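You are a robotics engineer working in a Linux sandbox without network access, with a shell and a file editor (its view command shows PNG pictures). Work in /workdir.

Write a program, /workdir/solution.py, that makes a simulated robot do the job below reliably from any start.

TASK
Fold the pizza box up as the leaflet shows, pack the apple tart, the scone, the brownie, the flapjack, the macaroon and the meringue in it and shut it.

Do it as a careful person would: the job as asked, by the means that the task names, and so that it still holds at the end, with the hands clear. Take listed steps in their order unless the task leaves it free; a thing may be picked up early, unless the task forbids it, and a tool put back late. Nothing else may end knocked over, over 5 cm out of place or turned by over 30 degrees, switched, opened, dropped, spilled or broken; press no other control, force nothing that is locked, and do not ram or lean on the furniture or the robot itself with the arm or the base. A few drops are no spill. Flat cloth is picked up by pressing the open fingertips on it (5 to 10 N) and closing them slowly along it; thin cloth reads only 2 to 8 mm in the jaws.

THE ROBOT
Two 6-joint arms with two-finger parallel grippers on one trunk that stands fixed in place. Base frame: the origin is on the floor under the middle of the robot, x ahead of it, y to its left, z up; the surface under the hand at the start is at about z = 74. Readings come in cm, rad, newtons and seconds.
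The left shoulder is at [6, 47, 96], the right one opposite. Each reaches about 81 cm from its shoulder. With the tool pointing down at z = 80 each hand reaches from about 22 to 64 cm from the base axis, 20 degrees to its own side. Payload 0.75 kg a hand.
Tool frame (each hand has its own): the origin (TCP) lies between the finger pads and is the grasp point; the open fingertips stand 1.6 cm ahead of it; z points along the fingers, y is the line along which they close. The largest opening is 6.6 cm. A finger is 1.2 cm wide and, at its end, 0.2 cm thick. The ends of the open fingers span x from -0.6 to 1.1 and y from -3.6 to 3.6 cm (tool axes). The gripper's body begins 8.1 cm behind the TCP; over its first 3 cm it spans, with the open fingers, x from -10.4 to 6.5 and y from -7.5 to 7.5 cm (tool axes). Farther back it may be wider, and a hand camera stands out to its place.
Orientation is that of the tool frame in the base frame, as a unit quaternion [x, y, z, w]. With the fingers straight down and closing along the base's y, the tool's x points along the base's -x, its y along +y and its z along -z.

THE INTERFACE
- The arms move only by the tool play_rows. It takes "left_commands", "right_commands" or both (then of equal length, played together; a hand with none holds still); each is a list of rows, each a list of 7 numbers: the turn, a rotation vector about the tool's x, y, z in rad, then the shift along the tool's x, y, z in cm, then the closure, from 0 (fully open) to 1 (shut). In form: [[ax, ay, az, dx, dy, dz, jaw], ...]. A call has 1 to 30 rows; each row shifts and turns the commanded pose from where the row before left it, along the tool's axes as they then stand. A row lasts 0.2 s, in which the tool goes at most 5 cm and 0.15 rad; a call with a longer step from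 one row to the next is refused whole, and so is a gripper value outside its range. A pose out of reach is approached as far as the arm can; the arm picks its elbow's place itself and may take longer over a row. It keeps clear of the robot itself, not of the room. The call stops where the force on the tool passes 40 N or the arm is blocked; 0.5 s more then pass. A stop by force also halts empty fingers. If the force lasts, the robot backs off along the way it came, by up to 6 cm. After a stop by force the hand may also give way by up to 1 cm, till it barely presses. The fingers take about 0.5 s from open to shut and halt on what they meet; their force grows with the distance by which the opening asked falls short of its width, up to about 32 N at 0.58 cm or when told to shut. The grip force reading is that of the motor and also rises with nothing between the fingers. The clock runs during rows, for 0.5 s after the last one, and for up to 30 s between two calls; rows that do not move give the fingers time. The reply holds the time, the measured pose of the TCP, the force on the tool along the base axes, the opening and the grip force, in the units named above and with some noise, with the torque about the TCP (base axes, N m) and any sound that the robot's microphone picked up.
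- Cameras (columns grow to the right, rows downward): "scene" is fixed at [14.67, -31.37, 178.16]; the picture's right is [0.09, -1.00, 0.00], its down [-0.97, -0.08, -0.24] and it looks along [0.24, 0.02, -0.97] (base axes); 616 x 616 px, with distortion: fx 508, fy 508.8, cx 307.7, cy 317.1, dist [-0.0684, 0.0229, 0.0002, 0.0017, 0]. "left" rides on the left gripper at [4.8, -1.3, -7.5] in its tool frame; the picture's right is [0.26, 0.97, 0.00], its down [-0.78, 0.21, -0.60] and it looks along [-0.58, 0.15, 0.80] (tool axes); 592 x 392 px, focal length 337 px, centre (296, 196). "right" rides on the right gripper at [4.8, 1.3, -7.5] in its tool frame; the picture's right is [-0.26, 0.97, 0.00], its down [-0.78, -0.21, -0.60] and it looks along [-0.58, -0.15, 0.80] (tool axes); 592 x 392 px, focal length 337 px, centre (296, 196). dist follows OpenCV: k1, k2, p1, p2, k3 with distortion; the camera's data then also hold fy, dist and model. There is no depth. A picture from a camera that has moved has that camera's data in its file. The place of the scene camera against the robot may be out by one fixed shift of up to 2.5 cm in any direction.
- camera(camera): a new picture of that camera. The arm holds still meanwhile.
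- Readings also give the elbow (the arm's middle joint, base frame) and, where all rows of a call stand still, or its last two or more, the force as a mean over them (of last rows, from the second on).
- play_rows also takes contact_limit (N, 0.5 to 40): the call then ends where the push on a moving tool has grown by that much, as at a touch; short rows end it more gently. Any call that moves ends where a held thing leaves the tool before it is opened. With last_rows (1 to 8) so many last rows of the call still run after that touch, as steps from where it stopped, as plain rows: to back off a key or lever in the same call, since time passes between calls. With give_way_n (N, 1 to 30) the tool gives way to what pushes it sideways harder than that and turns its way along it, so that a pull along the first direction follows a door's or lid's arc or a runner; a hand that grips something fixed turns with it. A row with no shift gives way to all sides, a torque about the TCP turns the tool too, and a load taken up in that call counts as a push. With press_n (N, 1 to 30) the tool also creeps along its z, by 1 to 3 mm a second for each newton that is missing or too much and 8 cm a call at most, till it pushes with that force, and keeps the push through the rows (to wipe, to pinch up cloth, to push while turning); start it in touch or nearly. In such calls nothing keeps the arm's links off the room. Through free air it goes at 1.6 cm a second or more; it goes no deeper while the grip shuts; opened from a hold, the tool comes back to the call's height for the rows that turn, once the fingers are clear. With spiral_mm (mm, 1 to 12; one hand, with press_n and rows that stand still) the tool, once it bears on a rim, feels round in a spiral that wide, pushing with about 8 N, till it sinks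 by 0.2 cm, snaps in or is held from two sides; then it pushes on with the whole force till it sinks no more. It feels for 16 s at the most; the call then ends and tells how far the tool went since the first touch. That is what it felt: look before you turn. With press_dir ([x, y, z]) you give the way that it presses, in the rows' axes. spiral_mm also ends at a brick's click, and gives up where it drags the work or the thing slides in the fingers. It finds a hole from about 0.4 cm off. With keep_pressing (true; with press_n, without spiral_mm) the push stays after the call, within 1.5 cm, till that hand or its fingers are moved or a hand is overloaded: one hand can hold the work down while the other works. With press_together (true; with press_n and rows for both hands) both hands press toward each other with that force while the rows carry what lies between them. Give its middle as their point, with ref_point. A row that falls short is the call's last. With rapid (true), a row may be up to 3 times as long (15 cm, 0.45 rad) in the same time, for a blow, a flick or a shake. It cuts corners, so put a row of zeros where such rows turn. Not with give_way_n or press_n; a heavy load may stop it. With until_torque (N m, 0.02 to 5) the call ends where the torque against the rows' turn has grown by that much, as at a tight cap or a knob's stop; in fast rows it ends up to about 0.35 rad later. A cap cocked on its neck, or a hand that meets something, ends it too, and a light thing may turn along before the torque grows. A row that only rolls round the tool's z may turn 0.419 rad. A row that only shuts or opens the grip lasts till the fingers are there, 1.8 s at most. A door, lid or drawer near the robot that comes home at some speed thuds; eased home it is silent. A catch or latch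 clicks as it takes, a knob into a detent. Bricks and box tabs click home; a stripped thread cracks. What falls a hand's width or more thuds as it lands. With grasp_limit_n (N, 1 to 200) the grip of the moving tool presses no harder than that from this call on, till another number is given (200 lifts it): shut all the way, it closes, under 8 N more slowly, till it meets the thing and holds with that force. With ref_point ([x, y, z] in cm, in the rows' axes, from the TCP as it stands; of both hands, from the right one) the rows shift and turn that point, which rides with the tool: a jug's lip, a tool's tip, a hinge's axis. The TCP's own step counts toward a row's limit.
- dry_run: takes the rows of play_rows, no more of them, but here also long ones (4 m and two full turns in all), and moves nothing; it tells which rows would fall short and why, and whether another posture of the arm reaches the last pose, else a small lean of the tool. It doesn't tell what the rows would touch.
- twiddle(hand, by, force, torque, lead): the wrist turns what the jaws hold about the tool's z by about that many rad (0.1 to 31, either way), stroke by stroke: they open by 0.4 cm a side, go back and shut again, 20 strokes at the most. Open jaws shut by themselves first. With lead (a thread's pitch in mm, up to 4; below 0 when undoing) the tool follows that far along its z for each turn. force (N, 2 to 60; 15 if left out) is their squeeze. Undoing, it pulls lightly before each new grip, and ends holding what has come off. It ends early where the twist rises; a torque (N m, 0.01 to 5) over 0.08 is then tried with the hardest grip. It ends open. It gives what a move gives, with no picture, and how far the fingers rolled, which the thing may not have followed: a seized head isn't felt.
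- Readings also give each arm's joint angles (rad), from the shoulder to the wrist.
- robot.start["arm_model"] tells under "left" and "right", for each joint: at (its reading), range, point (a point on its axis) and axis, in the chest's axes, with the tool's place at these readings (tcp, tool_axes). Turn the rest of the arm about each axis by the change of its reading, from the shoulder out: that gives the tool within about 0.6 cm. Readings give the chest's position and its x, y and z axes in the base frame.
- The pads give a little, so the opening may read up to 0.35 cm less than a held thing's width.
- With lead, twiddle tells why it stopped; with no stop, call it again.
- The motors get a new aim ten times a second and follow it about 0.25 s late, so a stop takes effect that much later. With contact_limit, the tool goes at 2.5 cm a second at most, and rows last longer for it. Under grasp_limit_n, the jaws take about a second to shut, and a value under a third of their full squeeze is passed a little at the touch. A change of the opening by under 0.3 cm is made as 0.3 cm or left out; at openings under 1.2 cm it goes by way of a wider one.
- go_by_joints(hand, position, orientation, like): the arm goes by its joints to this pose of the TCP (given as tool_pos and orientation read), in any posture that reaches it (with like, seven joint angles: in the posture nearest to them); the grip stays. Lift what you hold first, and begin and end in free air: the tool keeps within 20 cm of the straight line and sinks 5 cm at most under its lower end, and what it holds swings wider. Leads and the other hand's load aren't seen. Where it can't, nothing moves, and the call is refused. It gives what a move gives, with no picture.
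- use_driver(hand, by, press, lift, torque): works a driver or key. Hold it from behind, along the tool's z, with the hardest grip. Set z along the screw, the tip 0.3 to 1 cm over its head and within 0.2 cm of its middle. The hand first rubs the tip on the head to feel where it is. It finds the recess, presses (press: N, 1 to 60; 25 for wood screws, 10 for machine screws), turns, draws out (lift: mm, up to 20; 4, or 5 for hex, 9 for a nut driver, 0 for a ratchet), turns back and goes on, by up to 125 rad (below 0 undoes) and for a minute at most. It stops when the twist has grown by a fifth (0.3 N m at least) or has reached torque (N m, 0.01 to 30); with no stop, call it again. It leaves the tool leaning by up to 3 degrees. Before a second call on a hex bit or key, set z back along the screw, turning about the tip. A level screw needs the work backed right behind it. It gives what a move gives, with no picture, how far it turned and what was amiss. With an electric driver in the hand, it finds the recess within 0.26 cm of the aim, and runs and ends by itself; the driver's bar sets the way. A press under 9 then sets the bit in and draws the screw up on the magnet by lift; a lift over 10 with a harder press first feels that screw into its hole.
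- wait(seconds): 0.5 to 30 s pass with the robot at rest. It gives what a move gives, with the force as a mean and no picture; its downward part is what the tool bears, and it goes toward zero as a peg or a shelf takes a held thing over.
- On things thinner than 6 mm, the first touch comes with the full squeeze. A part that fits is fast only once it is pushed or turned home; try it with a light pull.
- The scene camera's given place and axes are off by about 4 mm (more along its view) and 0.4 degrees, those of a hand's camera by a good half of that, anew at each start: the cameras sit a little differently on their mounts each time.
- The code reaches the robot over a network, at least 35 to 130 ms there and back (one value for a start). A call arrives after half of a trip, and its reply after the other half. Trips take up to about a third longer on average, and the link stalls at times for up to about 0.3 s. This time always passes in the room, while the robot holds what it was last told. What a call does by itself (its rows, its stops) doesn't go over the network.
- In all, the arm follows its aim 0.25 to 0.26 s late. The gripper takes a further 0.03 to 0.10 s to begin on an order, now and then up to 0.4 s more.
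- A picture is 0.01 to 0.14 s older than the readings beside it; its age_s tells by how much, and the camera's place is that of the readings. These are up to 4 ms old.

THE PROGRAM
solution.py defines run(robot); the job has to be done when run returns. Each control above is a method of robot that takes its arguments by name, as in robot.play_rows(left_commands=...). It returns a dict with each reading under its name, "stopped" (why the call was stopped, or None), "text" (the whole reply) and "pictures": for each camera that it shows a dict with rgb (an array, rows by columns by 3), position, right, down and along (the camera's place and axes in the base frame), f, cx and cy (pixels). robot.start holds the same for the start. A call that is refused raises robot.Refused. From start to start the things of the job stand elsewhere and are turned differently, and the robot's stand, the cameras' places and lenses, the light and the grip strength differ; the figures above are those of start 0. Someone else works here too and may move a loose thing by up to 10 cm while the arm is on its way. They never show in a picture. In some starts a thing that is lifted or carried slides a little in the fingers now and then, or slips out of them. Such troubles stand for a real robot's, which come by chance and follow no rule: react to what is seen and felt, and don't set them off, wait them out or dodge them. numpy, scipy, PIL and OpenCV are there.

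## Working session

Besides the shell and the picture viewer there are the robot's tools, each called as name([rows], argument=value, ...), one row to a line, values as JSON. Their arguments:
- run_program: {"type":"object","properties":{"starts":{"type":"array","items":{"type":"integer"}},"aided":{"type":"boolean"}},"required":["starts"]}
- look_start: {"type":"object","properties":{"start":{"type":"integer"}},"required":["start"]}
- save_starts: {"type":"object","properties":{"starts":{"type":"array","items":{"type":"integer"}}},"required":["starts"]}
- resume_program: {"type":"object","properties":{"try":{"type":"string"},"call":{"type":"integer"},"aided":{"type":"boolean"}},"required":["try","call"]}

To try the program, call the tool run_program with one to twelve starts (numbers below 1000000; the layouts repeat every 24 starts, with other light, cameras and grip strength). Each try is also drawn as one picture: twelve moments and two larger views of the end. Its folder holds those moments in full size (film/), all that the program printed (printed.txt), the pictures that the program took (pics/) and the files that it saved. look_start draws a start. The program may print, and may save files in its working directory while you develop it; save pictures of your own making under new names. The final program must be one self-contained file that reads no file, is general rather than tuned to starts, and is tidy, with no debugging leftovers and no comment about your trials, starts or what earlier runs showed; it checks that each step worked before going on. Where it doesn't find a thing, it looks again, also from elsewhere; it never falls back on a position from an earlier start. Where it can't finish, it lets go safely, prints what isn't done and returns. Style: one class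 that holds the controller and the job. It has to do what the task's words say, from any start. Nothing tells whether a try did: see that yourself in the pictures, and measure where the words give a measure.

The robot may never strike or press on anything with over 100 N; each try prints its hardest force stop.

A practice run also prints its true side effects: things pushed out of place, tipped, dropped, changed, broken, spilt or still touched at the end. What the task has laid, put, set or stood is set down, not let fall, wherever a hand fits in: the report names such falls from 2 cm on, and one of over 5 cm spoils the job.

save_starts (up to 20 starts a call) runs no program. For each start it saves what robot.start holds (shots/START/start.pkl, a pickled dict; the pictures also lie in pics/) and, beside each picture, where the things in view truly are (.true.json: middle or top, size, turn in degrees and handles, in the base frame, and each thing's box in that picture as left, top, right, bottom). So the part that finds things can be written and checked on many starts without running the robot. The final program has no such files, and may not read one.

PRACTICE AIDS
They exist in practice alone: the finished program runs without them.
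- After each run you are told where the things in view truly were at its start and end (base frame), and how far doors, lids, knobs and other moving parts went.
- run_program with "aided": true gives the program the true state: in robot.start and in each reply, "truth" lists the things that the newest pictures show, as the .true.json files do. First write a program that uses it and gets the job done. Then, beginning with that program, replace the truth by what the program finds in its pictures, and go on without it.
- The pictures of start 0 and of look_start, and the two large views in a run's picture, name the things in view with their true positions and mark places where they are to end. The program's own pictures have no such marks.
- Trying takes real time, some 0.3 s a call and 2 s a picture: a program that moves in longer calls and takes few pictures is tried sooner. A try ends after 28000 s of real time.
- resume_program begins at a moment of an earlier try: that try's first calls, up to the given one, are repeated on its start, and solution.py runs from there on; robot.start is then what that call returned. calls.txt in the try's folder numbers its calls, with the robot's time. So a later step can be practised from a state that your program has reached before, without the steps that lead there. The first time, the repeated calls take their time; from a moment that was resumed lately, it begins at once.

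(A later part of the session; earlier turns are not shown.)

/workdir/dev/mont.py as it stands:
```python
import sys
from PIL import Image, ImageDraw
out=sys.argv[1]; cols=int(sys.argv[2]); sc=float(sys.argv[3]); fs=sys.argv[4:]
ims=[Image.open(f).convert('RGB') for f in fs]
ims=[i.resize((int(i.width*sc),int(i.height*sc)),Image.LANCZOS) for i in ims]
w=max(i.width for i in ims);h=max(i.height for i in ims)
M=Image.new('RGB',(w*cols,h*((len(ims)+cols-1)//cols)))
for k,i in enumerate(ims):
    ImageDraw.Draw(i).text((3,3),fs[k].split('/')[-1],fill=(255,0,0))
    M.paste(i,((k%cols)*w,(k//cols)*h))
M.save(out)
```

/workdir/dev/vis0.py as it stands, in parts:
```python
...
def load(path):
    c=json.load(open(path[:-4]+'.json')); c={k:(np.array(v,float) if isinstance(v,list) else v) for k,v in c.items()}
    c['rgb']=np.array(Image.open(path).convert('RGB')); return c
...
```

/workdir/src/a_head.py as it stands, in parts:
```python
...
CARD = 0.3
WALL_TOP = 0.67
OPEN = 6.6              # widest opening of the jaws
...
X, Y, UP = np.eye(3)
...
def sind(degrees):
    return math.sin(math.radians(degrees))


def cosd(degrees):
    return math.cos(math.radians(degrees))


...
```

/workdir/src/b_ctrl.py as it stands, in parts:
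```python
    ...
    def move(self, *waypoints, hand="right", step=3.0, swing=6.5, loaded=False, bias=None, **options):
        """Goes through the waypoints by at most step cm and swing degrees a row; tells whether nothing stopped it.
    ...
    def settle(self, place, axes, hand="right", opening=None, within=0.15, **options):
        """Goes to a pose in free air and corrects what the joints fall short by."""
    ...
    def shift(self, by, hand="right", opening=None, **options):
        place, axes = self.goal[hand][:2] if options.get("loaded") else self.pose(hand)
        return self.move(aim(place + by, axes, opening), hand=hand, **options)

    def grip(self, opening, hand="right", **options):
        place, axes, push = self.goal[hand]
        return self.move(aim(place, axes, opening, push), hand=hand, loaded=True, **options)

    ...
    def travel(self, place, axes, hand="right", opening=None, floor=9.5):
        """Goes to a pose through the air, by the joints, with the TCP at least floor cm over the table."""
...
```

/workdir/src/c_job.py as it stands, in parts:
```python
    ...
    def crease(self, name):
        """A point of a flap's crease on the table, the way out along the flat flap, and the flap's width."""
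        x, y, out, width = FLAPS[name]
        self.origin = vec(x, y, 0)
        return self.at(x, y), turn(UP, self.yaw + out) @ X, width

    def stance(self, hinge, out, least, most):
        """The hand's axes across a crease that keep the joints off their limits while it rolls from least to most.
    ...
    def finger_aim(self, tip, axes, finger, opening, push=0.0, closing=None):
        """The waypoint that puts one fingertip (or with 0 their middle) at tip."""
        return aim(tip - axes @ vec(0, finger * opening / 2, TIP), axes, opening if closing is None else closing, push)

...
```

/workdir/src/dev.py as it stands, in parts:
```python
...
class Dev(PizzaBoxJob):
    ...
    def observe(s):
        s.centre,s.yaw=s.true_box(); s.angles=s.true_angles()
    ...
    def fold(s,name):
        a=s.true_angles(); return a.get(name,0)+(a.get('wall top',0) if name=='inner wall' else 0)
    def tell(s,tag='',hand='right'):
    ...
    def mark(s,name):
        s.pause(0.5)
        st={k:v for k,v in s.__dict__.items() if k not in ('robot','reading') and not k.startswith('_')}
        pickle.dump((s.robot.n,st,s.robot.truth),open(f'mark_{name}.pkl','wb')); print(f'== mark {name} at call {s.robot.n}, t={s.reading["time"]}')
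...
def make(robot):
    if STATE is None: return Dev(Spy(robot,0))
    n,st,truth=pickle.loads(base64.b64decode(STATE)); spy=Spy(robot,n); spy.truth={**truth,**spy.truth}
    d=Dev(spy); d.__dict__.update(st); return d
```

```bash
cd /workdir && cat src/c_job.py && cat src/dev.py && cat build.py && cat tmp/e.py && cat dev/lg.sh
```

```text
    def __init__(self, robot):
        self.robot = robot
        self.start_arms()

    # ---------------------------------------------------------------- folding

    def at(self, x, y, z=0.0):
        return self.centre + turn(UP, self.yaw) @ vec(x, y, z)

    def crease(self, name):
        """A point of a flap's crease on the table, the way out along the flat flap, and the flap's width."""
        x, y, out, width = FLAPS[name]
        self.origin = vec(x, y, 0)
        return self.at(x, y), turn(UP, self.yaw + out) @ X, width

    def stance(self, hinge, out, least, most):
        """The hand's axes across a crease that keep the joints off their limits while it rolls from least to most.

        Also tells which finger is the outer one, how far the tip's corner hangs down and how far the roll can go."""
        axis, best = np.cross(out, UP), None
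        for lean in (0, 8, -8, 16, -16, 24, -24):
            for outer in (1, -1):
                axes = turn(out, lean) @ np.column_stack([np.cross(UP, outer * out), outer * out, -UP])
                q, worst, reached = None, 0.25, least
                for roll in np.linspace(least, most, 16):
                    rolled = turn(axis, roll) @ axes
                    q = inverse_kinematics(hinge + 2 * rolled[:, 1] * outer - 0.5 * rolled[:, 2], rolled, "right", q)
                    if joint_margin(q) < 0.08:
                        break
                    worst, reached = min(worst, joint_margin(q), abs(q[4]) - 0.08), roll
                score = reached / 50 + worst - abs(lean) * 1e-3
                if best is None or score > best[0]:
                    best = score, axes, outer, max(0.6 * axes[2, 0], -1.1 * axes[2, 0]), reached
        return best[1:]

    def finger_aim(self, tip, axes, finger, opening, push=0.0, closing=None):
        """The waypoint that puts one fingertip (or with 0 their middle) at tip."""
        return aim(tip - axes @ vec(0, finger * opening / 2, TIP), axes, opening if closing is None else closing, push)

    def persist(self, *waypoints, **options):
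        """A loaded move that goes on where it is cut short only because the card has shifted in the jaws."""
        if self.move(*waypoints, loaded=True, **options):
            return True
        if "left the tool" not in (self.reading["stopped"] or ""):
            return False
        place, axes = self.pose()
        gaps = [np.linalg.norm(w[0] - place) + 5 * np.linalg.norm(rotvec(axes.T @ w[1])) for w in waypoints]
        return self.move(*waypoints[int(np.argmin(gaps)):], loaded=True, **options)

    def pivot(self, out, finger, push, roll=0.0, opening=None, closing=None, slide=0.0, gain=0.7, rate=2.5, **options):
        """Rolls the hand and changes its opening about a fingertip that presses with the given push.

        With closing the jaws are told to close without the hand making up for it."""
        bias, now = self.feel(), self.opening()
        place, axes, felt = self.goal["right"]
        tip, to = place + axes @ vec(0, finger * now / 2, TIP), now if opening is None else opening
        count, way = math.ceil(max(abs(roll) / rate, abs(to - now) / 0.4, 1)), []
        for part in np.arange(1, count + 1) / count:
            goal = self.finger_aim(tip + out * slide * part, turn(np.cross(out, UP), roll * part) @ axes, finger,
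                                   now + (to - now) * part, felt + (push - felt) * gain * min(1, 2 * part))
            way.append(aim(*goal[:2], closing if opening is None else goal[2], goal[3]))
        return self.move(*way, way[-1], way[-1], loaded=True, bias=bias, swing=8, **options)

    def bearing(self, out):
        """Where the table's push on the fingertips acts: from -0.5 at the inner tip to 0.5 at the outer one."""
        force, moment = self.force(), np.array(self.reading["right_moment"])
        return (100 * moment @ np.cross(out, UP) - TIP * force @ out) / max(force[2], 5.0) / self.opening()

    def prise(self, name, angle):
        """Raises a flat or low flap: one fingertip pins the card behind the crease, the other lifts the flap's edge."""
        hinge, out, width = self.crease(name)
        axes, outer, heel, most = self.stance(hinge, out, -8, 48)
        reach = width * cosd(angle)
        wide, axes = min(OPEN, reach + 1.9), turn(np.cross(out, UP), -7) @ axes

        def grasp(fold):
            press, pinch = np.interp(fold, (16, 40, 70), (28, 21, 16)), np.interp(fold + angle, (14, 24, 36, 56), (19, 15, 10, 6))
            return -press * (UP + 0.42 * out), float(pinch)

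        above = self.finger_aim(hinge + out * (reach + 0.7) + UP * (heel + 0.8), axes, outer, wide)
        self.travel(above[0] + UP * (1 + width * sind(angle)), axes, opening=wide)
        self.settle(*above[:2])
        self.shift(-0.7 * UP, step=0.5)
        for _ in range(4):
            if self.force()[2] > 2.5:
                break
            self.pivot(out, outer, -5 * UP, gain=1)
        self.tell('touch')
        self.pivot(out, outer, -3 * UP - 2.5 * out, slide=-1.0, gain=1)
        self.tell('slid')
        push, pinch = grasp(angle)
        self.pivot(out, outer, push, gain=0.85, roll=1.5)
        for _ in range(14):
            if self.bearing(out) < 0.25:
                break
            self.pivot(out, outer, push, roll=0.7)
        self.tell(f'level {math.degrees(math.asin(outer*self.pose()[1][2,1])):.1f} b {self.bearing(out):.2f}')
        self.pivot(out, -outer, push, closing=reach - 0.3, grasp_limit_n=7)
        self.pivot(out, -outer, push, closing=self.opening() - 0.8, grasp_limit_n=pinch)
        self.tell(f'pinch b {self.bearing(out):.2f}')
        rolled = -2
        while rolled < most - 1 and (self.reading["right_gripper_force"] > 2.5 or angle > 18) and self.opening() > 2.5:
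            roll = min(np.interp(rolled + angle, (0, 8, 25), (1.5, 3, 6)), most - rolled)
            rolled += roll
            push, pinch = grasp(angle + 1.25 * rolled)
            self.pivot(out, -outer, push, roll=roll, closing=self.opening() - 0.8, grasp_limit_n=pinch)
            self.tell(f'rolled {rolled:.0f}')
        self.pivot(out, -outer, -8 * UP, closing=min(OPEN, self.opening() + 0.8))
        self.pivot(out, -outer, -8 * UP, roll=min(0, 6 - rolled), opening=OPEN, rate=7, grasp_limit_n=200)
        self.shift(0.4 * out + UP * (2.5 + width * sind(angle + 20)), step=1.5)
        self.tell('off')

    def fold_over(self, name, angle, to, lean=40, hold=2):
        """Folds a half-raised flap by closing the jaws on it, with one fingertip pinning the card behind its crease."""
        hinge, out, width = self.crease(name)
        axes, outer, heel, lean = self.stance(hinge, out, -3, lean)
        overhang = max(width * cosd(angle), 0) + CARD / 2
        inset = min(OPEN - 0.6 - overhang, width + 0.3)

        def gap(fold, roll):
            if fold < 90 + roll:
                return width * cosd(fold - roll) + CARD / 2 * (sind(fold - roll) - sind(roll)) + inset * cosd(roll)
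            return (inset * sind(fold) + CARD / 2 * (1 + cosd(fold))) / sind(fold - roll)

        while width * cosd(to - lean) + inset * cosd(lean) < 0.45:
            to -= 1
        tip = hinge - inset * out + UP * (CARD + heel)
        above = self.finger_aim(tip + UP * (width * sind(angle) + 0.8), axes, -outer, OPEN)
        self.travel(above[0] + UP, axes, opening=OPEN)
        self.settle(*above[:2])
        self.move(self.finger_aim(tip + 0.4 * UP, axes, -outer, OPEN), self.finger_aim(tip, axes, -outer, OPEN, 5), step=0.8)
        push = -18 * UP - 3 * out
        self.pivot(out, -outer, push, gain=0.9)
        self.tell(f'down inset {inset:.1f} to {to} lean {lean:.0f}')
        upright, rolled = min(to, 90 + lean), 0.0
        for part in (0.33, 0.67, 1):
            fold = angle + (upright - angle) * part
            self.pivot(out, -outer, push, roll=lean * part - rolled, opening=min(OPEN, gap(fold, lean * part)), rate=5,
                       grasp_limit_n=20)
            rolled = lean * part
            self.tell(f'fold {fold:.0f}')
        self.pivot(out, -outer, push, opening=gap(to, lean) - 0.05)
        self.tell(f'fold {to:.0f}')
        self.pause(hold)
        self.pivot(out, -outer, push / 2, roll=-lean / 2, opening=min(OPEN, inset + 2.2), rate=7, grasp_limit_n=200)
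        self.pivot(out, -outer, push / 3, roll=-lean / 2, opening=OPEN, rate=7)
        self.shift(UP * (width + 1.5), step=1.5)
        self.tell('off')

    def take_flap(self, name, angle, along):
        """Grips a standing flap by its faces; returns the pose of the hand."""
        hinge, out, width = self.crease(name)
        hinge = hinge + turn(UP, self.yaw) @ Y * along
        axes, outer, heel, _ = self.stance(hinge, out, angle - 90, 0)
        rolled = turn(np.cross(out, UP), angle - 90)
        above, astride = (self.finger_aim(hinge + rolled @ UP * radius, rolled @ axes, 0, 4) for radius in (width + 1, width - 2.6))
        self.travel(*above[:2], opening=4)
        self.move(astride, step=1.5)
        self.tell('astride')
        self.grip(0, grasp_limit_n=200)
        self.tell('gripped')
        return astride[:2]

    def carry(self, name, angle, x, y, yaw):
        """Slides the box to a place by one of its standing sides."""
        place, axes = self.take_flap(name, angle, along=4.0)
        change, goal, way = wrap(yaw - self.yaw), vec(x, y, TABLE), []
        for part in np.linspace(0, 1, 5)[1:]:
            turned = turn(UP, change * part)
            way.append(aim(self.centre + (goal - self.centre) * part + turned @ (place - self.centre), turned @ axes, 0))
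        self.persist(*way, step=1.0, swing=2.5)
        self.tell('carried')
        self.move(aim(*way[-1][:2], 4), aim(*way[-1][:2], 4), aim(way[-1][0] + 5 * UP, way[-1][1], 4), loaded=True, step=1.5)
        self.tell('off')

    def fold_ear(self, name, angle, to, hold=10):
        """Takes an ear by its faces and swings it in about its upright crease."""
        side, end = (1 if "right" in name else -1), (1 if "back" in name else -1)
        self.origin = vec(9.65 * side, 9.82 * end, 0)
        lean = self.angles["right side" if side > 0 else "left side"]
        box = turn(UP, self.yaw)
        up = box @ vec(side * cosd(lean), 0, sind(lean))
        hinge, along = self.at(9.65 * side, 9.82 * end, CARD / 2), box @ Y * end

        def holding(fold, opening, finger, height=2.2):
            reach = turn(up, fold * side * end) @ along
            axes = np.column_stack([finger * reach, np.cross(-up, finger * reach), -up])
            return self.finger_aim(hinge + reach * 3.3 + up * height, axes, 0, opening)

        def margin(finger):
            return min(joint_margin(inverse_kinematics(*holding(f, 0, finger)[:2], "right", near)) for f in folds
                       for near in [inverse_kinematics(*holding((angle + to) / 2, 0, finger)[:2], "right")])

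        folds = np.linspace(angle, to, 24)
        finger = max((1, -1), key=margin)
        print('   finger', finger, margin(1), margin(-1))
        self.travel(*holding(angle, 3, finger, 6)[:2], opening=3)
        self.move(holding(angle, 3, finger), step=1.5)
        self.tell('astride')
        self.grip(0, grasp_limit_n=200)
        self.tell('gripped')
        for chunk in np.array_split(folds[1:], 4):
            self.persist(*(holding(f, 0, finger) for f in chunk))
            self.tell(f'ear {chunk[-1]:.0f}')
        self.pause(hold)
        rest = 0.68 * (to - 14)
        self.persist(*(holding(f, 0, finger) for f in np.linspace(to, rest, 10)[1:]))
        self.tell('back')
        self.move(holding(rest, 2.5, finger), holding(rest, 2.5, finger), holding(rest, 2.5, finger, 6.5), loaded=True, step=1.5)
        self.tell('off')


# ======================================================= development harness
import pickle, base64, time, re
np.set_printoptions(precision=2, suppress=True, linewidth=220)
LOG=open('log.txt','w')
def log(*a):
    print(*a,file=LOG); LOG.flush()
class Spy:
    def __init__(s, robot, n):
        s.r=robot; s.start=robot.start; s.Refused=robot.Refused; s.n=n; s.truth={}; s.fresh=[]; s.note(robot.start)
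    def note(s, r):
        if r.get('truth'):
            s.fresh=[t['name'] for t in r['truth']]
            for t in r['truth']: s.truth[t['name']]=t
        return r
    def __getattr__(s, k):
        def f(**kw):
            r=getattr(s.r,k)(**kw); s.n+=1
            if r.get('stopped'): log(f'  [{s.n}] STOP', r['stopped'].replace('stopped in ','').replace(' (right hand)','')[:70])
            for l in r['text'].split('\n'):
                if 'out of reach' in l or 'sound' in l or 'hear' in l or 'click' in l or 'thud' in l: log(f'  [{s.n}] !!', l[:200])
            return s.note(r)
        return f
SHORT={'right side':'Rs','left side':'Ls','front wall':'Fw','wall top':'Wt','inner wall':'Iw','right front ear':'Rfe','left front ear':'Lfe','right back ear':'Rbe','left back ear':'Lbe','back wall':'Bw','lid':'Lid','right lid wing':'Rw','left lid wing':'Lw','lid flap':'Fl'}
class Dev(PizzaBoxJob):
    def true_box(s):
        T=s.robot.truth; b=T['pizza box']; c=vec(*b['centre'][:2],TABLE); yaw=b['yaw']
        P={'right side':(9.65,0),'left side':(-9.65,0),'front wall':(0,-10.17),'back wall':(0,10.16)}
        pr=[(vec(*P[k],0),vec(*T['pizza box '+k]['pivot'][:2],TABLE)) for k in P if 'pizza box '+k in s.robot.fresh]+[(vec(0,0,0),c)]
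        if len(pr)>2:
            a=np.array([p[0] for p in pr]); w=np.array([p[1] for p in pr]); a0,w0=a.mean(0),w.mean(0); a=a-a0; w=w-w0
            yaw=math.degrees(math.atan2((a[:,0]*w[:,1]-a[:,1]*w[:,0]).sum(),(a[:,:2]*w[:,:2]).sum())); c=w0-turn(UP,yaw)@a0
        return c,yaw
    def observe(s):
        s.centre,s.yaw=s.true_box(); s.angles=s.true_angles()
    def true_angles(s): return {k[10:]:t['now'] for k,t in s.robot.truth.items() if 'now' in t}
    def fold(s,name):
        a=s.true_angles(); return a.get(name,0)+(a.get('wall top',0) if name=='inner wall' else 0)
    def tell(s,tag='',hand='right'):
        origin=getattr(s,'origin',None)
        p,R=s.pose(hand); o=s.opening(hand); txt=''
        if s.robot.truth:
            c,yaw=s.true_box(); B=turn(UP,yaw); b=s.robot.truth['pizza box']
            tips=[B.T@(p+R@vec(0,k*o/2,TIP)-c)-(0 if origin is None else origin) for k in (-1,1)]
            txt=f"{np.round(tips[0],1)}{np.round(tips[1],1)} box {c[0]:.1f},{c[1]:.1f},{yaw%360:.1f}"+(f" z{b['centre'][2]} t{b['tilt']}" if b['tilt'] or b['centre'][2]>74.2 else '')+' '+' '.join(f"{SHORT[k]}={v:.0f}" for k,v in s.true_angles().items() if abs(v)>1.5 and 'pizza box '+k in s.robot.fresh)
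        r=s.reading
        log(re.sub(' +',' ',f"{s.robot.n} {tag}: op {o:.2f}/{r[hand+'_gripper_force']:.0f} F{np.round(s.force(hand)).astype(int)} M{np.round(r[hand+'_moment'],1)} {txt}").replace('[ ','['))
    def mark(s,name):
        s.pause(0.5)
        st={k:v for k,v in s.__dict__.items() if k not in ('robot','reading') and not k.startswith('_')}
        pickle.dump((s.robot.n,st,s.robot.truth),open(f'mark_{name}.pkl','wb')); print(f'== mark {name} at call {s.robot.n}, t={s.reading["time"]}')
def stand(d,name,target=80,most=139,lean=40):
    for k in range(7):
        d.observe(); a=d.fold(name); log('--',name,a)
        if a>target: break
        if a<33: d.prise('strip' if name=='inner wall' and a<5 else name,max(a,0))
        else: d.fold_over(name,a,most,lean)
    d.observe(); print(name,'stands at',d.fold(name),'after',k)
def place(d,name):
    d.observe()
    if np.linalg.norm(d.centre[:2]-(42,-46))>2 or abs(wrap(d.yaw-180))>4: d.carry(name,d.angles[name],42,-46,180); d.observe()
def survey(d):
    d.travel(vec(24,-76,104),turn(UP,-60)@DOWN); d.robot.camera(camera='scene')
def make(robot):
    if STATE is None: return Dev(Spy(robot,0))
    n,st,truth=pickle.loads(base64.b64decode(STATE)); spy=Spy(robot,n); spy.truth={**truth,**spy.truth}
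    d=Dev(spy); d.__dict__.update(st); return d
"""build.py experiment.py [run_dir mark]"""
import sys,glob,base64,pickle
src=''.join(open(f).read() for f in sorted(glob.glob('/workdir/src/[a-z]_*.py')))
if sys.argv[1]=='final':
    src+=open('/workdir/src/run.py').read()
else:
    st=None
    if len(sys.argv)>2:
        raw=open(glob.glob(f'/workdir/runs/{sys.argv[2]}*/mark_{sys.argv[3]}.pkl')[0],'rb').read(); st=base64.b64encode(raw).decode()
        print('resume call',pickle.loads(raw)[0])
    src+=open('/workdir/src/dev.py').read()+f'STATE={st!r}\n'+open(sys.argv[1]).read()
open('/workdir/solution.py','w').write(src); compile(src,'solution.py','exec')
def run(robot):
    d=make(robot); d.observe()
    stand(d,'inner wall',target=100,most=175); d.mark('creased')
    for k in range(4):
        d.observe(); a=max(0,d.fold('front wall')); log('--',a)
        if a<33: d.prise('front wall',a)
        else: d.fold_over('front wall',a,92)
        d.mark(f'front{k}')
        if d.fold('front wall')>48 or d.fold('inner wall')<70: break
    d.robot.camera(camera='right')
#!/bin/bash
# lg.sh run [exclude-regex] [drop-fields-regex]
f=$(ls -d /workdir/runs/$1*/log.txt|head -1)
grep -v -E "${2:-zzzz}" $f | sed -E "s/ (${3:-zzz})=-?[0-9]+//g; s/ M\[[^]]*\]/${M:+&}/"
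```

View /workdir/tmp/leaf.png

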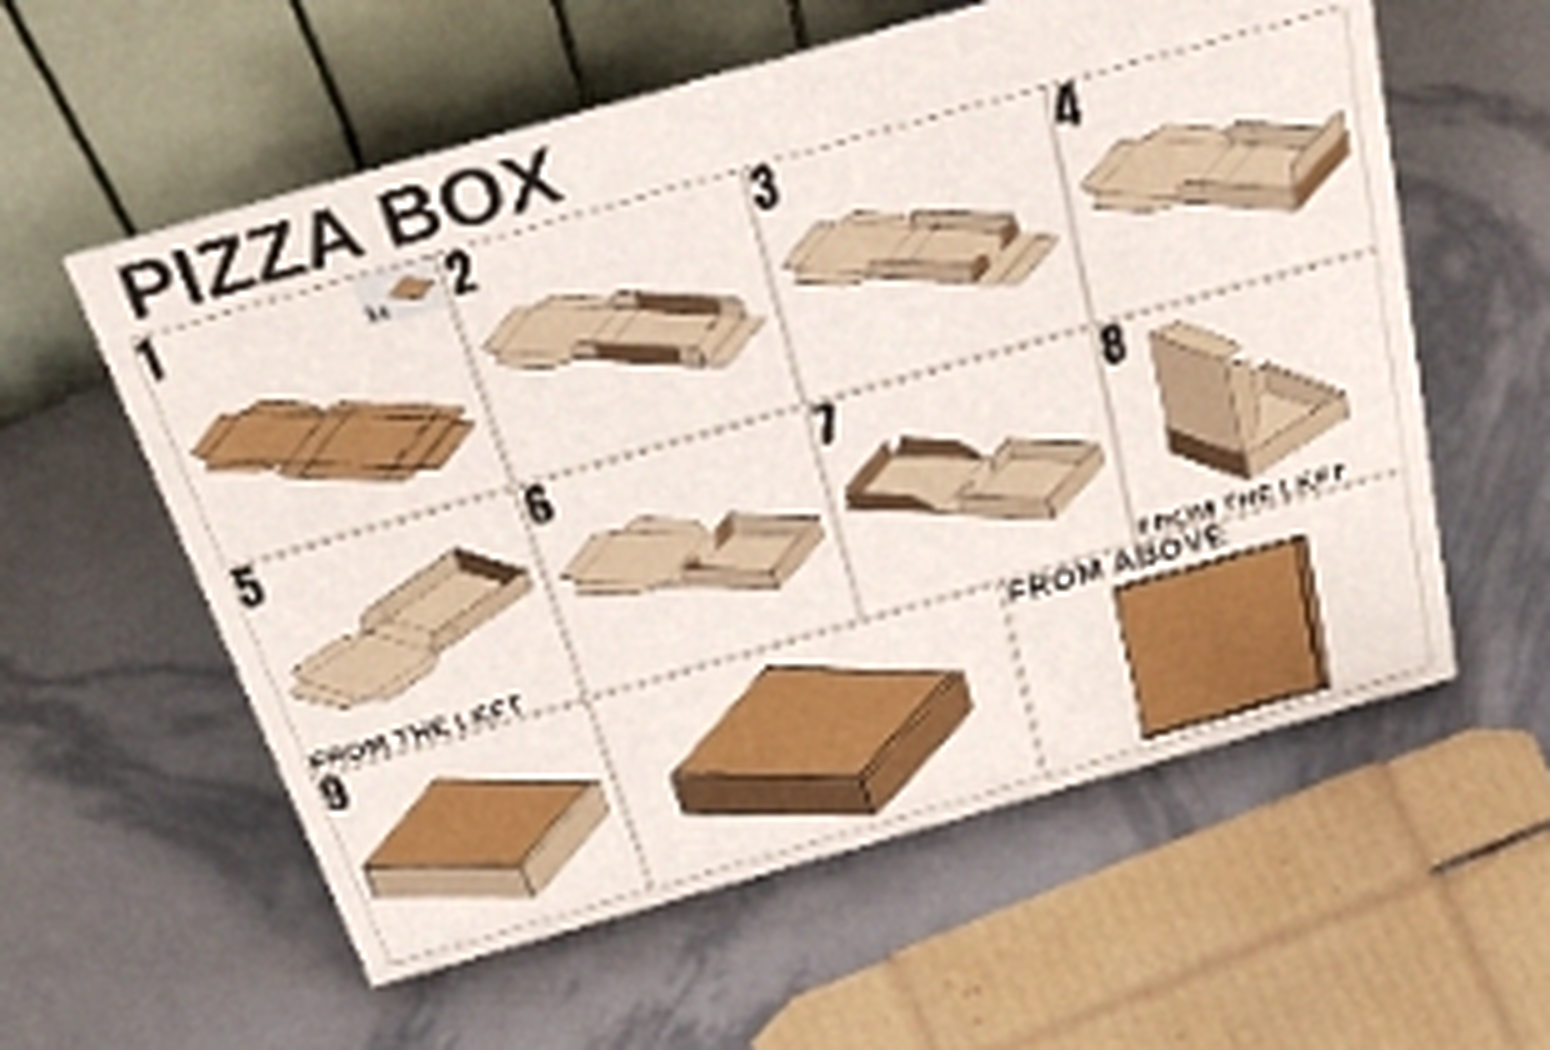

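```bash
cd /workdir && ls runs | tail -8 && ls runs/037*/ runs/037*/film runs/037*/pics && python3 - <<'E'
import json
d=json.load(open('shots/9/pics/000_scene.true.json')) if True else None
for t in d if isinstance(d,list) else d.items(): print(t)
E
```

```text
030_start9
031_start9
032_start9
033_start9
034_start9
035_start9
036_start9
037_start9
runs/037_start9/:
calls.txt
film
film.png
log.txt
mark_creased.pkl
mark_front0.pkl
mark_front1.pkl
mark_front2.pkl
mark_front3.pkl
pics
printed.txt
solution.py

runs/037_start9/film:
00_436s.png
01_460s.png
02_460s.png
03_485s.png
04_512s.png
05_539s.png
06_539s.png
07_568s.png
08_600s.png
09_632s.png
10_632s.png
11_662s.png

runs/037_start9/pics:
443_right.json
443_right.png
('time_s', 0.0)
('things', [{'name': 'pizza box', 'centre': [51.5, -33.4, 74.1], 'size': [19.3, 20.3, 0.3], 'yaw': 176.0, 'tilt': 0, 'foot_top_z': [74.0, 74.3], 'box': [236, 175, 380, 311]}, {'name': 'apple tart', 'centre': [40.4, 6.2, 74.9], 'size': [4.6, 4.6, 1.8], 'yaw': -104.0, 'tilt': 0, 'foot_top_z': [74.0, 75.8], 'box': [121, 380, 147, 406]}, {'name': 'pizza box inside', 'top': [51.5, -33.5, 74.3], 'size': [16.6, 16.6], 'yaw': 176.0}, {'name': 'scone', 'centre': [38.5, -1.5, 75.2], 'size': [4.3, 4.3, 2.5], 'yaw': -29.0, 'tilt': 0, 'foot_top_z': [74.0, 76.5], 'box': [166, 370, 192, 396]}, {'name': 'brownie', 'centre': [49.2, 6.7, 75.0], 'size': [4.0, 4.0, 2.1], 'yaw': -88.0, 'tilt': 0, 'foot_top_z': [74.0, 76.1], 'box': [96, 334, 127, 365]}, {'name': 'flapjack', 'centre': [49.5, 0.7, 74.9], 'size': [5.2, 3.0, 1.9], 'yaw': -17.0, 'tilt': 0, 'foot_top_z': [74.0, 75.9], 'box': [130, 317, 153, 350]}, {'name': 'macaroon', 'centre': [58.0, 3.3, 75.2], 'size': [4.2, 4.2, 2.5], 'yaw': -73.0, 'tilt': 0, 'foot_top_z': [74.0, 76.5], 'box': [97, 286, 123, 310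]}, {'name': 'meringue', 'centre': [53.5, -8.6, 75.2], 'size': [4.2, 4.2, 2.5], 'yaw': -98.0, 'tilt': 0, 'foot_top_z': [74.0, 76.5], 'box': [168, 278, 192, 303]}, {'name': 'folded green t-shirt', 'centre': [45.6, 86.1, 77.0], 'size': [18.0, 19.9, 2.0], 'yaw': -89.0, 'tilt': 0, 'foot_top_z': [75.8, 78.3]}, {'name': 'folded blue t-shirt', 'centre': [46.1, 86.6, 75.0], 'size': [18.0, 19.9, 2.0], 'yaw': -91.0, 'tilt': 0, 'foot_top_z': [73.7, 76.2]}, {'name': 'pizza box right front ear', 'centre': [40.2, -19.8, 74.1], 'handles': [[40.8, -17.6, 74.1]], 'moves': 'turns', 'axis': [1.0, -0.07, 0.0], 'pivot': [40.0, -22.8, 74.1], 'now': -0.0, 'shut_open': [90.0, 0.0]}, {'name': 'pizza box right side', 'centre': [39.4, -32.6, 74.1], 'moves': 'turns', 'axis': [0.07, 1.0, 0.0], 'pivot': [41.9, -32.7, 74.1], 'now': 0.0, 'shut_open': [90.0, 0.0], 'box': [278, 268, 390, 326]}, {'name': 'pizza box wall top', 'centre': [52.6, -17.9, 74.1], 'moves': 'turns', 'axis': [1.0, -0.07, 0.0], 'pivot': [52.5, -18.2, 74.1], 'now': -0.0, 'shut_open': [90.0, 0.0], 'box': [208, 227, 225, 261]}, {'name': 'pizza box inner wall', 'centre': [52.7, -15.1, 74.1], 'handles': [[52.9, -13.4, 74.1]], 'moves': 'turns', 'axis': [1.0, -0.07, 0.0], 'pivot': [52.6, -17.6, 74.1], 'now': 0.0, 'shut_open': [90.0, 0.0], 'box': [185, 229, 231, 330]}, {'name': 'pizza box front wall', 'centre': [52.4, -20.7, 74.1], 'moves': 'turns', 'axis': [1.0, -0.07, 0.0], 'pivot': [52.2, -23.2, 74.1], 'now': -0.0, 'shut_open': [90.0, 0.0], 'box': [210, 215, 277, 315]}, {'name': 'pizza box right back ear', 'centre': [38.6, -45.2, 74.1], 'handles': [[38.8, -47.3, 74.1]], 'moves': 'turns', 'axis': [-1.0, 0.07, 0.0], 'pivot': [38.7, -42.4, 74.1], 'now': 0.0, 'shut_open': [90.0, 0.0], 'box': [379, 258, 416, 292]}])
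```

View /workdir/runs/037_start9/film.png

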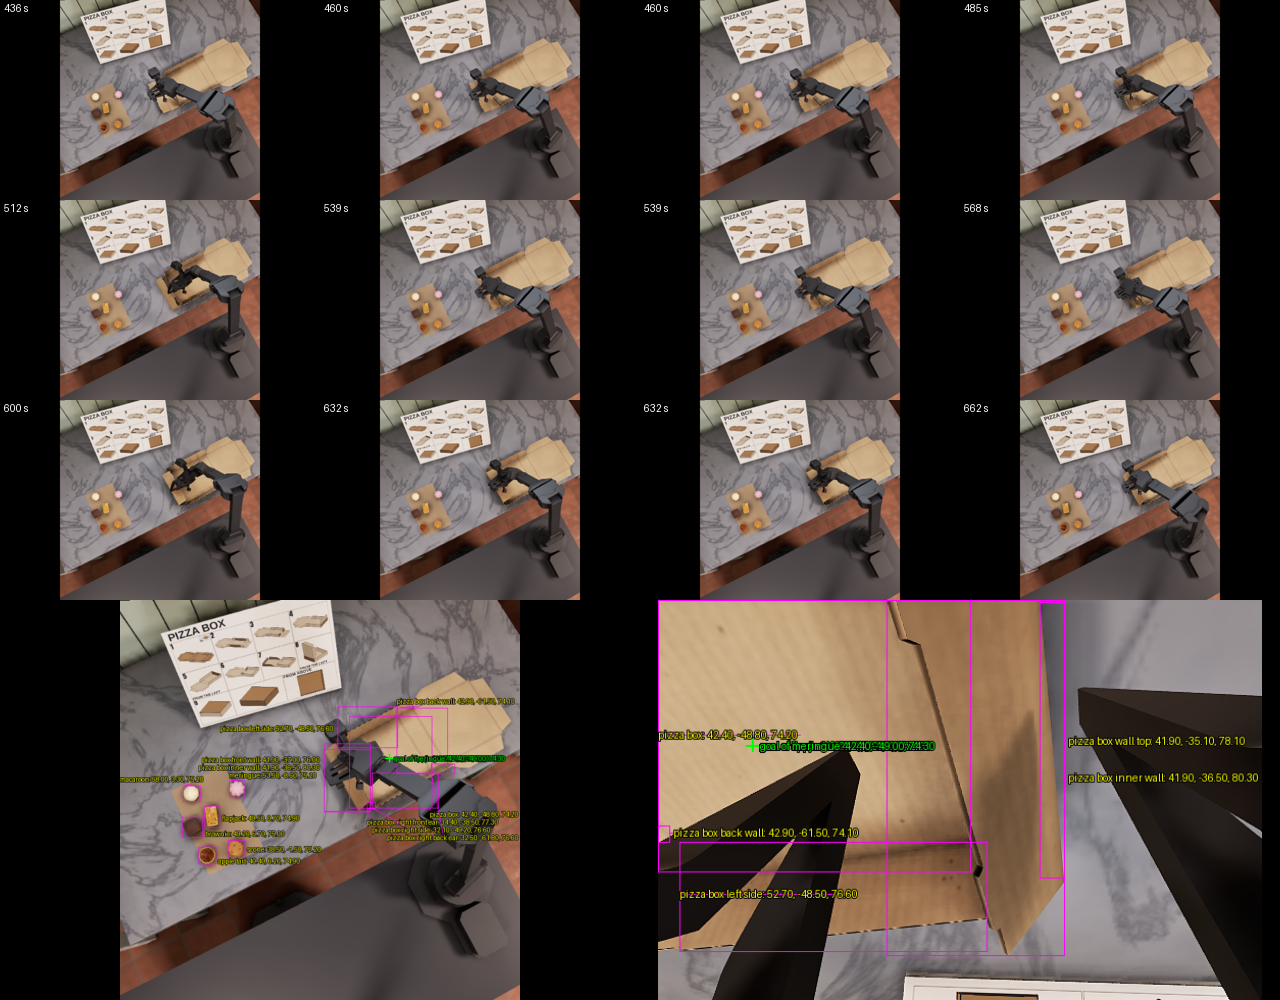

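```bash
cd /workdir && dev/lg.sh 037 "rolled|touch|slid" | tail -60
```

```text
-- inner wall 23.9
252 level -0.7 b -0.62: op 6.36/0 F[1 12 27] [-0.1 1.5 0.2][-0. -4.9 0.1] box 42.5,-45.9,181.5 Rfe=73 Rs=80 Iw=23 Ls=80 Lfe=74
254 pinch b -0.54: op 5.66/9 F[0 11 23] [-0.1 1.5 0.2][-0.1 -4.2 0.1] box 42.5,-45.9,181.5 Rfe=73 Rs=80 Iw=24 Ls=80 Lfe=74
266 off: op 6.58/0 F[-1 -1 -2] [0.2 2.2 5.5][-0.1 -4.3 6.1] box 42.4,-46.3,181.7 Rfe=73 Rs=80 Iw=55 Ls=80 Lfe=74
-- inner wall 56.0
270 down inset 3.1 to 153 lean 40: op 6.55/0 F[2 3 17] [0.3 3.3 0.2][0.3 -3.3 0.2] box 42.4,-46.3,181.7 Rfe=73 Rs=80 Iw=55 Ls=80 Lfe=74
271 fold 80: op 4.98/0 F[0 2 18] [0.1 3.4 0.4][0.1 -1.4 1.4] box 42.4,-46.3,181.7 Rfe=73 Rs=80 Wt=4 Iw=74 Ls=80 Lfe=74
272 fold 106: op 3.72/0 F[-2 1 19] [-0.1 3.6 0.4][-0.1 0.2 2.1] box 42.4,-46.3,181.7 Rfe=73 Rs=80 Wt=8 Iw=97 Ls=80 Lfe=74
273 fold 130: op 2.44/0 F[2 5 17] [-0.1 3.6 0.4][-0.1 1.7 2. ] box 42.4,-46.3,181.7 Rfe=73 Rs=80 Wt=11 Iw=122 Ls=80 Lfe=74
274 fold 153: op 1.34/0 F[2 4 14] [-0.1 3.4 0.4][-0.1 2.3 1.3] box 42.4,-46.3,181.9 Rfe=79 Rs=80 Wt=9 Iw=147 Ls=80 Lfe=79
278 off: op 6.61/0 F[0 0 -2] [0.3 3.2 6.3][0.2 -3.5 6.2] box 42.3,-46.6,182.0 Rfe=73 Rs=80 Iw=82 Ls=80 Lfe=74
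-- inner wall 83.9
284 down inset 5.2 to 175 lean 40: op 6.58/0 F[0 3 15] [0.3 5.3 0.2][0.2 -1.3 0.2] box 42.3,-46.6,182.0 Rfe=73 Rs=80 Iw=82 Ls=80 Lfe=74
285 fold 99: op 5.46/0 F[0 1 19] [0.1 5.4 0.4][0. 0.1 1.6] box 42.3,-46.6,181.9 Rfe=73 Rs=80 Wt=3 Iw=94 Fw=2 Ls=80 Lfe=74
286 fold 115: op 4.82/0 F[-1 1 16] [-0.1 5.6 0.4][-0.1 1.3 2.6] box 42.3,-46.6,181.9 Rfe=73 Rs=80 Wt=5 Iw=112 Fw=2 Ls=80 Lfe=74
287 fold 130: op 3.84/0 F[2 4 14] [-0.1 5.7 0.5][-0.1 2.7 2.9] box 42.3,-46.6,181.9 Rfe=73 Rs=80 Wt=6 Iw=128 Ls=80 Lfe=74
288 fold 175: op 0.56/14 F[1 5 16] [0. 5.1 0.4][0. 4.6 0.8] box 42.3,-46.7,182.0 Rfe=73 Rs=80 Wt=22 Iw=154 Ls=80 Lfe=74
292 off: op 6.55/0 F[0 -1 -2] [0.5 5.3 6.4][0.4 -1.2 6.3] box 42.3,-46.8,182.0 Rfe=72 Rs=72 Wt=15 Iw=154 Ls=72 Lfe=74
-- inner wall 169.2
-- 0
306 level -1.2 b -0.05: op 6.61/1 F[2 13 23] [-0.3 0.9 0.2][-0.3 -5.7 0.1] box 42.4,-47.1,181.9 Rfe=72 Rs=71 Wt=15 Iw=154 Ls=72 Lfe=74
308 pinch b -0.56: op 6.52/19 F[0 12 32] [-0.3 0.9 0.2][-0.3 -5.6 0.1] box 42.4,-47.2,181.9 Rfe=72 Rs=71 Wt=15 Iw=154 Ls=71 Lfe=74
319 off: op 6.58/0 F[0 0 -3] [-0.1 0.6 4.5][-0.2 -6. 5.2] box 42.4,-48.2,182.0 Rfe=73 Rs=66 Wt=8 Iw=92 Fw=3 Ls=67 Lfe=74
-- 3.4
335 level -1.2 b -0.35: op 6.58/0 F[0 12 30] [-0. 0.5 0.2][0.1 -6.1 0. ] box 42.4,-48.2,182.0 Rfe=73 Rs=66 Wt=8 Iw=92 Fw=3 Ls=67 Lfe=74
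337 pinch b -0.50: op 6.16/19 F[0 11 30] [0. 0.5 0.2][0.1 -5.7 0.1] box 42.4,-48.2,181.9 Rfe=73 Rs=66 Wt=10 Iw=99 Fw=3 Ls=67 Lfe=74
352 off: op 6.47/0 F[0 0 -3] [0.5 0.9 4.6][0.5 -5.5 5.4] box 42.4,-48.3,181.9 Rfe=73 Rs=66 Wt=9 Iw=91 Fw=27 Ls=67 Lfe=74
-- 27.2
365 level -1.2 b 0.01: op 6.61/4 F[1 11 24] [-0.1 1.1 0.2][-0. -5.5 0. ] box 42.4,-48.3,181.9 Rfe=73 Rs=66 Wt=9 Iw=91 Fw=27 Ls=67 Lfe=74
367 pinch b 0.02: op 6.30/4 F[-2 10 25] [-0.1 1. 0.2][-0. -5.3 0.1] box 42.4,-48.3,181.9 Rfe=73 Rs=66 Wt=9 Iw=91 Fw=27 Ls=67 Lfe=74
375 off: op 6.61/0 F[0 0 -3] [0.3 1.1 6.5][0.1 -5.5 7.1] box 42.4,-48.6,182.2 Rfe=73 Rs=71 Wt=7 Iw=75 Fw=47 Ls=71 Lfe=74
-- 46.6
380 down inset 1.9 to 92 lean 40: op 6.55/0 F[2 3 17] [0.3 1.9 0.2][0.3 -4.6 0.2] box 42.4,-48.6,182.2 Rfe=73 Rs=71 Wt=7 Iw=75 Fw=47 Ls=71 Lfe=74
381 fold 62: op 5.68/0 F[-1 2 21] [0.1 2.1 0.3][0.1 -3.5 1.5] box 42.4,-48.6,182.3 Rfe=76 Rs=71 Wt=7 Iw=75 Fw=56 Ls=71 Lfe=76
382 fold 77: op 5.29/0 F[-1 1 18] [-0. 2.2 0.4][-0. -2.6 2.7] box 42.4,-48.6,182.3 Rfe=83 Rs=71 Wt=7 Iw=75 Fw=73 Ls=71 Lfe=83
383 fold 92: op 4.90/0 F[1 2 17] [-0.1 2.3 0.5][-0.1 -1.5 3.5] box 42.4,-48.6,182.3 Rfe=100 Rs=72 Wt=7 Iw=72 Fw=87 Ls=72 Lfe=100
384 fold 92: op 4.90/0 F[0 3 17] [-0.1 2.3 0.5][-0.1 -1.5 3.5] box 42.4,-48.6,182.3 Rfe=100 Rs=72 Wt=7 Iw=72 Fw=87 Ls=72 Lfe=100
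388 off: op 6.61/0 F[-1 0 -2] [0.6 2.2 7.2][0.6 -4.4 7.1] box 42.4,-48.8,182.2 Rfe=74 Rs=75 Wt=7 Iw=75 Fw=48 Ls=75 Lfe=74
```

```bash
cd /workdir && cat >> src/c_job.py <<'E'

    def roll_in(self, wall, hook):
        """Rolls the inner wall over the ears: one fingertip leads it round while the other finger backs the front wall."""
        hinge, out, _ = self.crease("front wall")
        axes, outer, heel, _ = self.stance(hinge, out, -3, 3)

        def way(angle):
            return out * cosd(angle) + UP * sind(angle)

        def leading(wall, slope, opening=None, clear=0.0, along=3.7):
            top = wall + np.interp(slope - wall, (90, 150, 180), (8, 30, 90))
            tip = hinge + UP * (CARD / 2 + heel) + 5.0 * way(wall) + WALL_TOP * way(top) + along * way(slope) + (CARD / 2 + clear) * way(slope - 90)
            return self.finger_aim(tip, axes, -outer, (hinge - tip) @ out + CARD / 2 if opening is None else opening)

        first = wall + hook
        above = leading(wall, first, OPEN, 1.0)
        self.travel(above[0] + 2 * UP, axes, opening=OPEN, floor=11.5)
        self.settle(*above[:2])
        self.tell('above')
        for part in np.linspace(0, 1, 5):
            self.move(leading(wall + (72 - wall) * part ** 0.7, first + (195 - first) * part, OPEN), step=0.5, loaded=True)
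            self.tell(f'lead {part:.2f}')
        for w, s, o in ((78, 202, 5.2), (85, 208, None), (90, 215, None), (90, 228, None), (90, 240, None), (90, 252, None), (90, 264, None)):
            self.move(leading(w, s, o), step=0.5, loaded=True, grasp_limit_n=20)
            self.tell(f'roll {w} {s}')
        self.grip(0, grasp_limit_n=200)
        self.tell('pinch')
E
cat > tmp/e.py <<'E'
def run(robot):
    d=make(robot); d.observe()
    d.roll_in(d.fold('front wall'),d.fold('inner wall'))
    d.mark('pinched')
    d.robot.camera(camera='right')
    d.grip(3.0); d.tell('open')
    d.shift(6*UP); d.tell('up')
    d.robot.camera(camera='right')
E
python3 build.py tmp/e.py 037 front3
```

```text
resume call 389
```

resume_program(try="runs/037_start9", call=389, aided=true)

```text
start 9: the program ran to its end; ended at 686 s after 21 calls; force stops 4, the hardest at 50 N; side effects: none; picture: runs/038_start9/film.png
truly, at the start (base frame, cm): pizza box middle [51.5, -33.4, 74.1], turned 176.0 degrees; apple tart middle [40.4, 6.2, 74.9], turned -104.0 degrees; pizza box inside top [51.5, -33.5, 74.3], turned 176.0 degrees; scone middle [38.5, -1.5, 75.2], turned -29.0 degrees; brownie middle [49.2, 6.7, 75.0], turned -88.0 degrees; flapjack middle [49.5, 0.7, 74.9], turned -17.0 degrees; macaroon middle [58.0, 3.3, 75.2], turned -73.0 degrees; meringue middle [53.5, -8.6, 75.2], turned -98.0 degrees; folded green t-shirt middle [45.6, 86.1, 77.0], turned -89.0 degrees; folded blue t-shirt middle [46.1, 86.6, 75.0], turned -91.0 degrees; pizza box right front ear middle [40.2, -19.8, 74.1], turned to -0.0 degrees (shut 90.0, open 0.0); pizza box right side middle [39.4, -32.6, 74.1], turned to 0.0 degrees (shut 90.0, open 0.0); pizza box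 wall top middle [52.6, -17.9, 74.1], turned to -0.0 degrees (shut 90.0, open 0.0); pizza box inner wall middle [52.7, -15.1, 74.1], turned to 0.0 degrees (shut 90.0, open 0.0); pizza box front wall middle [52.4, -20.7, 74.1], turned to -0.0 degrees (shut 90.0, open 0.0); pizza box right back ear middle [38.6, -45.2, 74.1], turned to 0.0 degrees (shut 90.0, open 0.0)
truly, at the end (base frame, cm): pizza box middle [43.2, -49.1, 74.2], turned -177.0 degrees; apple tart middle [40.4, 6.2, 74.9], turned -104.0 degrees; pizza box inside top [43.3, -49.3, 74.3], turned -177.0 degrees; scone middle [38.5, -1.5, 75.2], turned -29.0 degrees; brownie middle [49.2, 6.7, 75.0], turned -88.0 degrees; flapjack middle [49.5, 0.7, 74.9], turned -17.0 degrees; macaroon middle [58.0, 3.3, 75.2], turned -73.0 degrees; meringue middle [53.5, -8.6, 75.2], turned -98.0 degrees; pizza box inner wall middle [42.6, -37.4, 79.7], turned to 92.7 degrees (shut 90.0, open 0.0); pizza box wall top middle [42.5, -35.4, 78.2], turned to 8.1 degrees (shut 90.0, open 0.0); pizza box front wall middle [42.6, -37.3, 76.0], turned to 47.9 degrees (shut 90.0, open 0.0); pizza box right front ear middle [35.6, -39.2, 77.0], turned to 79.9 degrees (shut 90.0, open 0.0); pizza box left side middle [53.2, -48.6, 76.6], turned to 82.3 degrees (shut 90.0, open 0.0); pizza box right side middle [33.3, -49.6, 76.6], turned to 82.0 degrees (shut 90.0, open 0.0); pizza box back wall middle [43.9, -61.8, 74.2], turned to -0.0 degrees (shut 90.0, open 0.0); pizza box left back ear middle [53.9, -61.2, 76.6], turned to -1.0 degrees (shut 90.0, open 0.0)
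truly, parts that move: pizza box right front ear turns from 90 (shut) to 0 (open) degrees: -0 at the start, -0 to 133.3 on the way, 79.9 at the end; pizza box right side turns from 90 (shut) to 0 (open) degrees: 0 at the start, 0 to 92.8 on the way, 82 at the end; pizza box wall top turns from 90 (shut) to 0 (open) degrees: -0 at the start, -0 to 21.9 on the way, 8.1 at the end; pizza box inner wall turns from 90 (shut) to 0 (open) degrees: 0 at the start, 0 to 154.5 on the way, 92.7 at the end; pizza box front wall turns from 90 (shut) to 0 (open) degrees: -0 at the start, -0.1 to 94.7 on the way, 47.9 at the end; pizza box right back ear turns from 90 (shut) to 0 (open) degrees: 0 at the start, 0 to 0 on the way, 0 at the end; pizza box left front ear turns from 90 (shut) to 0 (open) degrees: 74.3 at the start, 73.5 to 132.7 on the way, 80.2 at the end; pizza box left side turns from 90 (shut) to 0 (open) degrees: 80.3 at the start, 66.9 to 92.7 on the way, 82.3 at the end
== mark pinched at call 406, t=683.6
```

```bash
cd /workdir && dev/lg.sh 038 && ls runs/038*/pics && python3 dev/mont.py tmp/m.png 2 1 runs/038*/pics/*.png runs/038*/film/0[5-9]*.png
```

```text
392 above: op 6.61/0 F[-1 0 0] [-0. -2.3 7.9][-0. -8.9 7.9] box 42.4,-48.8,182.1 Rfe=74 Rs=75 Wt=7 Iw=75 Fw=48 Ls=75 Lfe=74
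393 lead 0.00: op 6.61/0 F[1 0 1] [-0.1 -1.6 7.3][-0.1 -8.3 7.3] box 42.4,-48.8,182.1 Rfe=74 Rs=75 Wt=7 Iw=77 Fw=48 Ls=75 Lfe=74
394 lead 0.25: op 6.61/0 F[3 1 -1] [-0.1 -0.5 7.2][-0.1 -7.1 7.2] box 42.4,-49.0,182.2 Rfe=74 Rs=75 Wt=8 Iw=88 Fw=48 Ls=75 Lfe=74
395 lead 0.50: op 6.58/0 F[0 2 6] [-0.1 0.3 6.7][-0.1 -6.3 6.7] box 42.4,-49.1,182.2 Rfe=75 Rs=75 Wt=9 Iw=96 Fw=49 Ls=75 Lfe=75
396 lead 0.75: op 6.61/0 F[-4 -2 20] [-0.1 1.4 6.5][-0.3 -5.3 6.5] box 42.4,-49.1,182.2 Rfe=89 Rs=74 Wt=9 Iw=96 Fw=58 Ls=75 Lfe=89
397 lead 1.00: op 6.61/0 F[-3 -8 18] [-0.1 3.4 5.4][-0.4 -3.2 5.4] box 42.7,-48.6,182.5 Rfe=118 Rs=83 Wt=9 Iw=98 Fw=77 Ls=83 Lfe=117
398 roll 78 202: op 5.21/2 F[0 -1 11] [-0.2 4.1 4.9][-0.3 -1.1 4.9] box 42.9,-47.6,183.0 Rfe=130 Rs=90 Wt=9 Iw=98 Fw=84 Ls=90 Lfe=129
399 roll 85 208: op 4.34/18 F[0 4 18] [-0.2 4. 4.8][-0.3 -0.3 4.8] box 42.9,-47.5,183.0 Rfe=133 Rs=93 Wt=3 Iw=103 Fw=88 Ls=93 Lfe=133
400 roll 90 215: op 4.34/18 F[-2 3 27] [-0.2 4.1 4.8][-0.3 -0.3 4.8] box 42.9,-47.5,183.0 Rfe=133 Rs=93 Wt=3 Iw=104 Fw=88 Ls=93 Lfe=133
  [401] STOP row 2: the force on the tool passed its limit at 44 N (the readings ar
401 roll 90 228: op 4.68/1 F[0 2 6] [-0.2 4.2 4.8][-0.2 -0.5 4.9] box 42.9,-47.4,182.9 Rfe=131 Rs=92 Wt=8 Iw=100 Fw=86 Ls=84 Lfe=89
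  [402] STOP row 5: the force on the tool passed its limit at 50 N (the readings ar
402 roll 90 240: op 5.18/0 F[-2 -1 5] [-0.2 4. 4.8][-0.3 -1.2 4.9] box 43.0,-47.7,183.2 Rfe=130 Rs=93 Wt=8 Iw=100 Fw=87 Ls=84 Lfe=89
  [403] STOP row 6: the force on the tool passed its limit at 49 N (the readings ar
403 roll 90 252: op 4.31/3 F[-2 1 4] [-0.3 3.8 4.9][-0.3 -0.5 4.9] box 43.1,-47.2,183.0 Rfe=129 Rs=92 Wt=8 Iw=100 Fw=87 Ls=84 Lfe=89
  [404] STOP row 7: the force on the tool passed its limit at 46 N (the readings ar
404 roll 90 264: op 4.48/0 F[-1 0 2] [-0.3 3.9 4.9][-0.3 -0.6 4.9] box 43.1,-47.0,182.7 Rfe=129 Rs=92 Wt=8 Iw=100 Fw=87 Ls=84 Lfe=89
405 pinch: op 3.33/32 F[1 4 4] [-0.3 3. 5.1][-0.3 -0.3 5.1] box 43.2,-47.1,182.9 Rfe=128 Rs=93 Iw=107 Fw=88 Ls=84 Lfe=89
408 open: op 3.28/11 F[1 2 5] [-0.3 3. 5.1][-0.3 -0.3 5.1] box 43.2,-47.1,182.7 Rfe=128 Rs=92 Wt=3 Iw=105 Fw=88 Ls=84 Lfe=89
409 up: op 2.94/0 F[0 -1 -3] [-0.4 1. 11.2][-0.5 -1.9 11.3] box 43.2,-49.1,183.0 Rfe=80 Rs=82 Wt=8 Iw=93 Fw=48 Ls=82 Lfe=80
462_right.json
462_right.png
465_right.json
465_right.png
```

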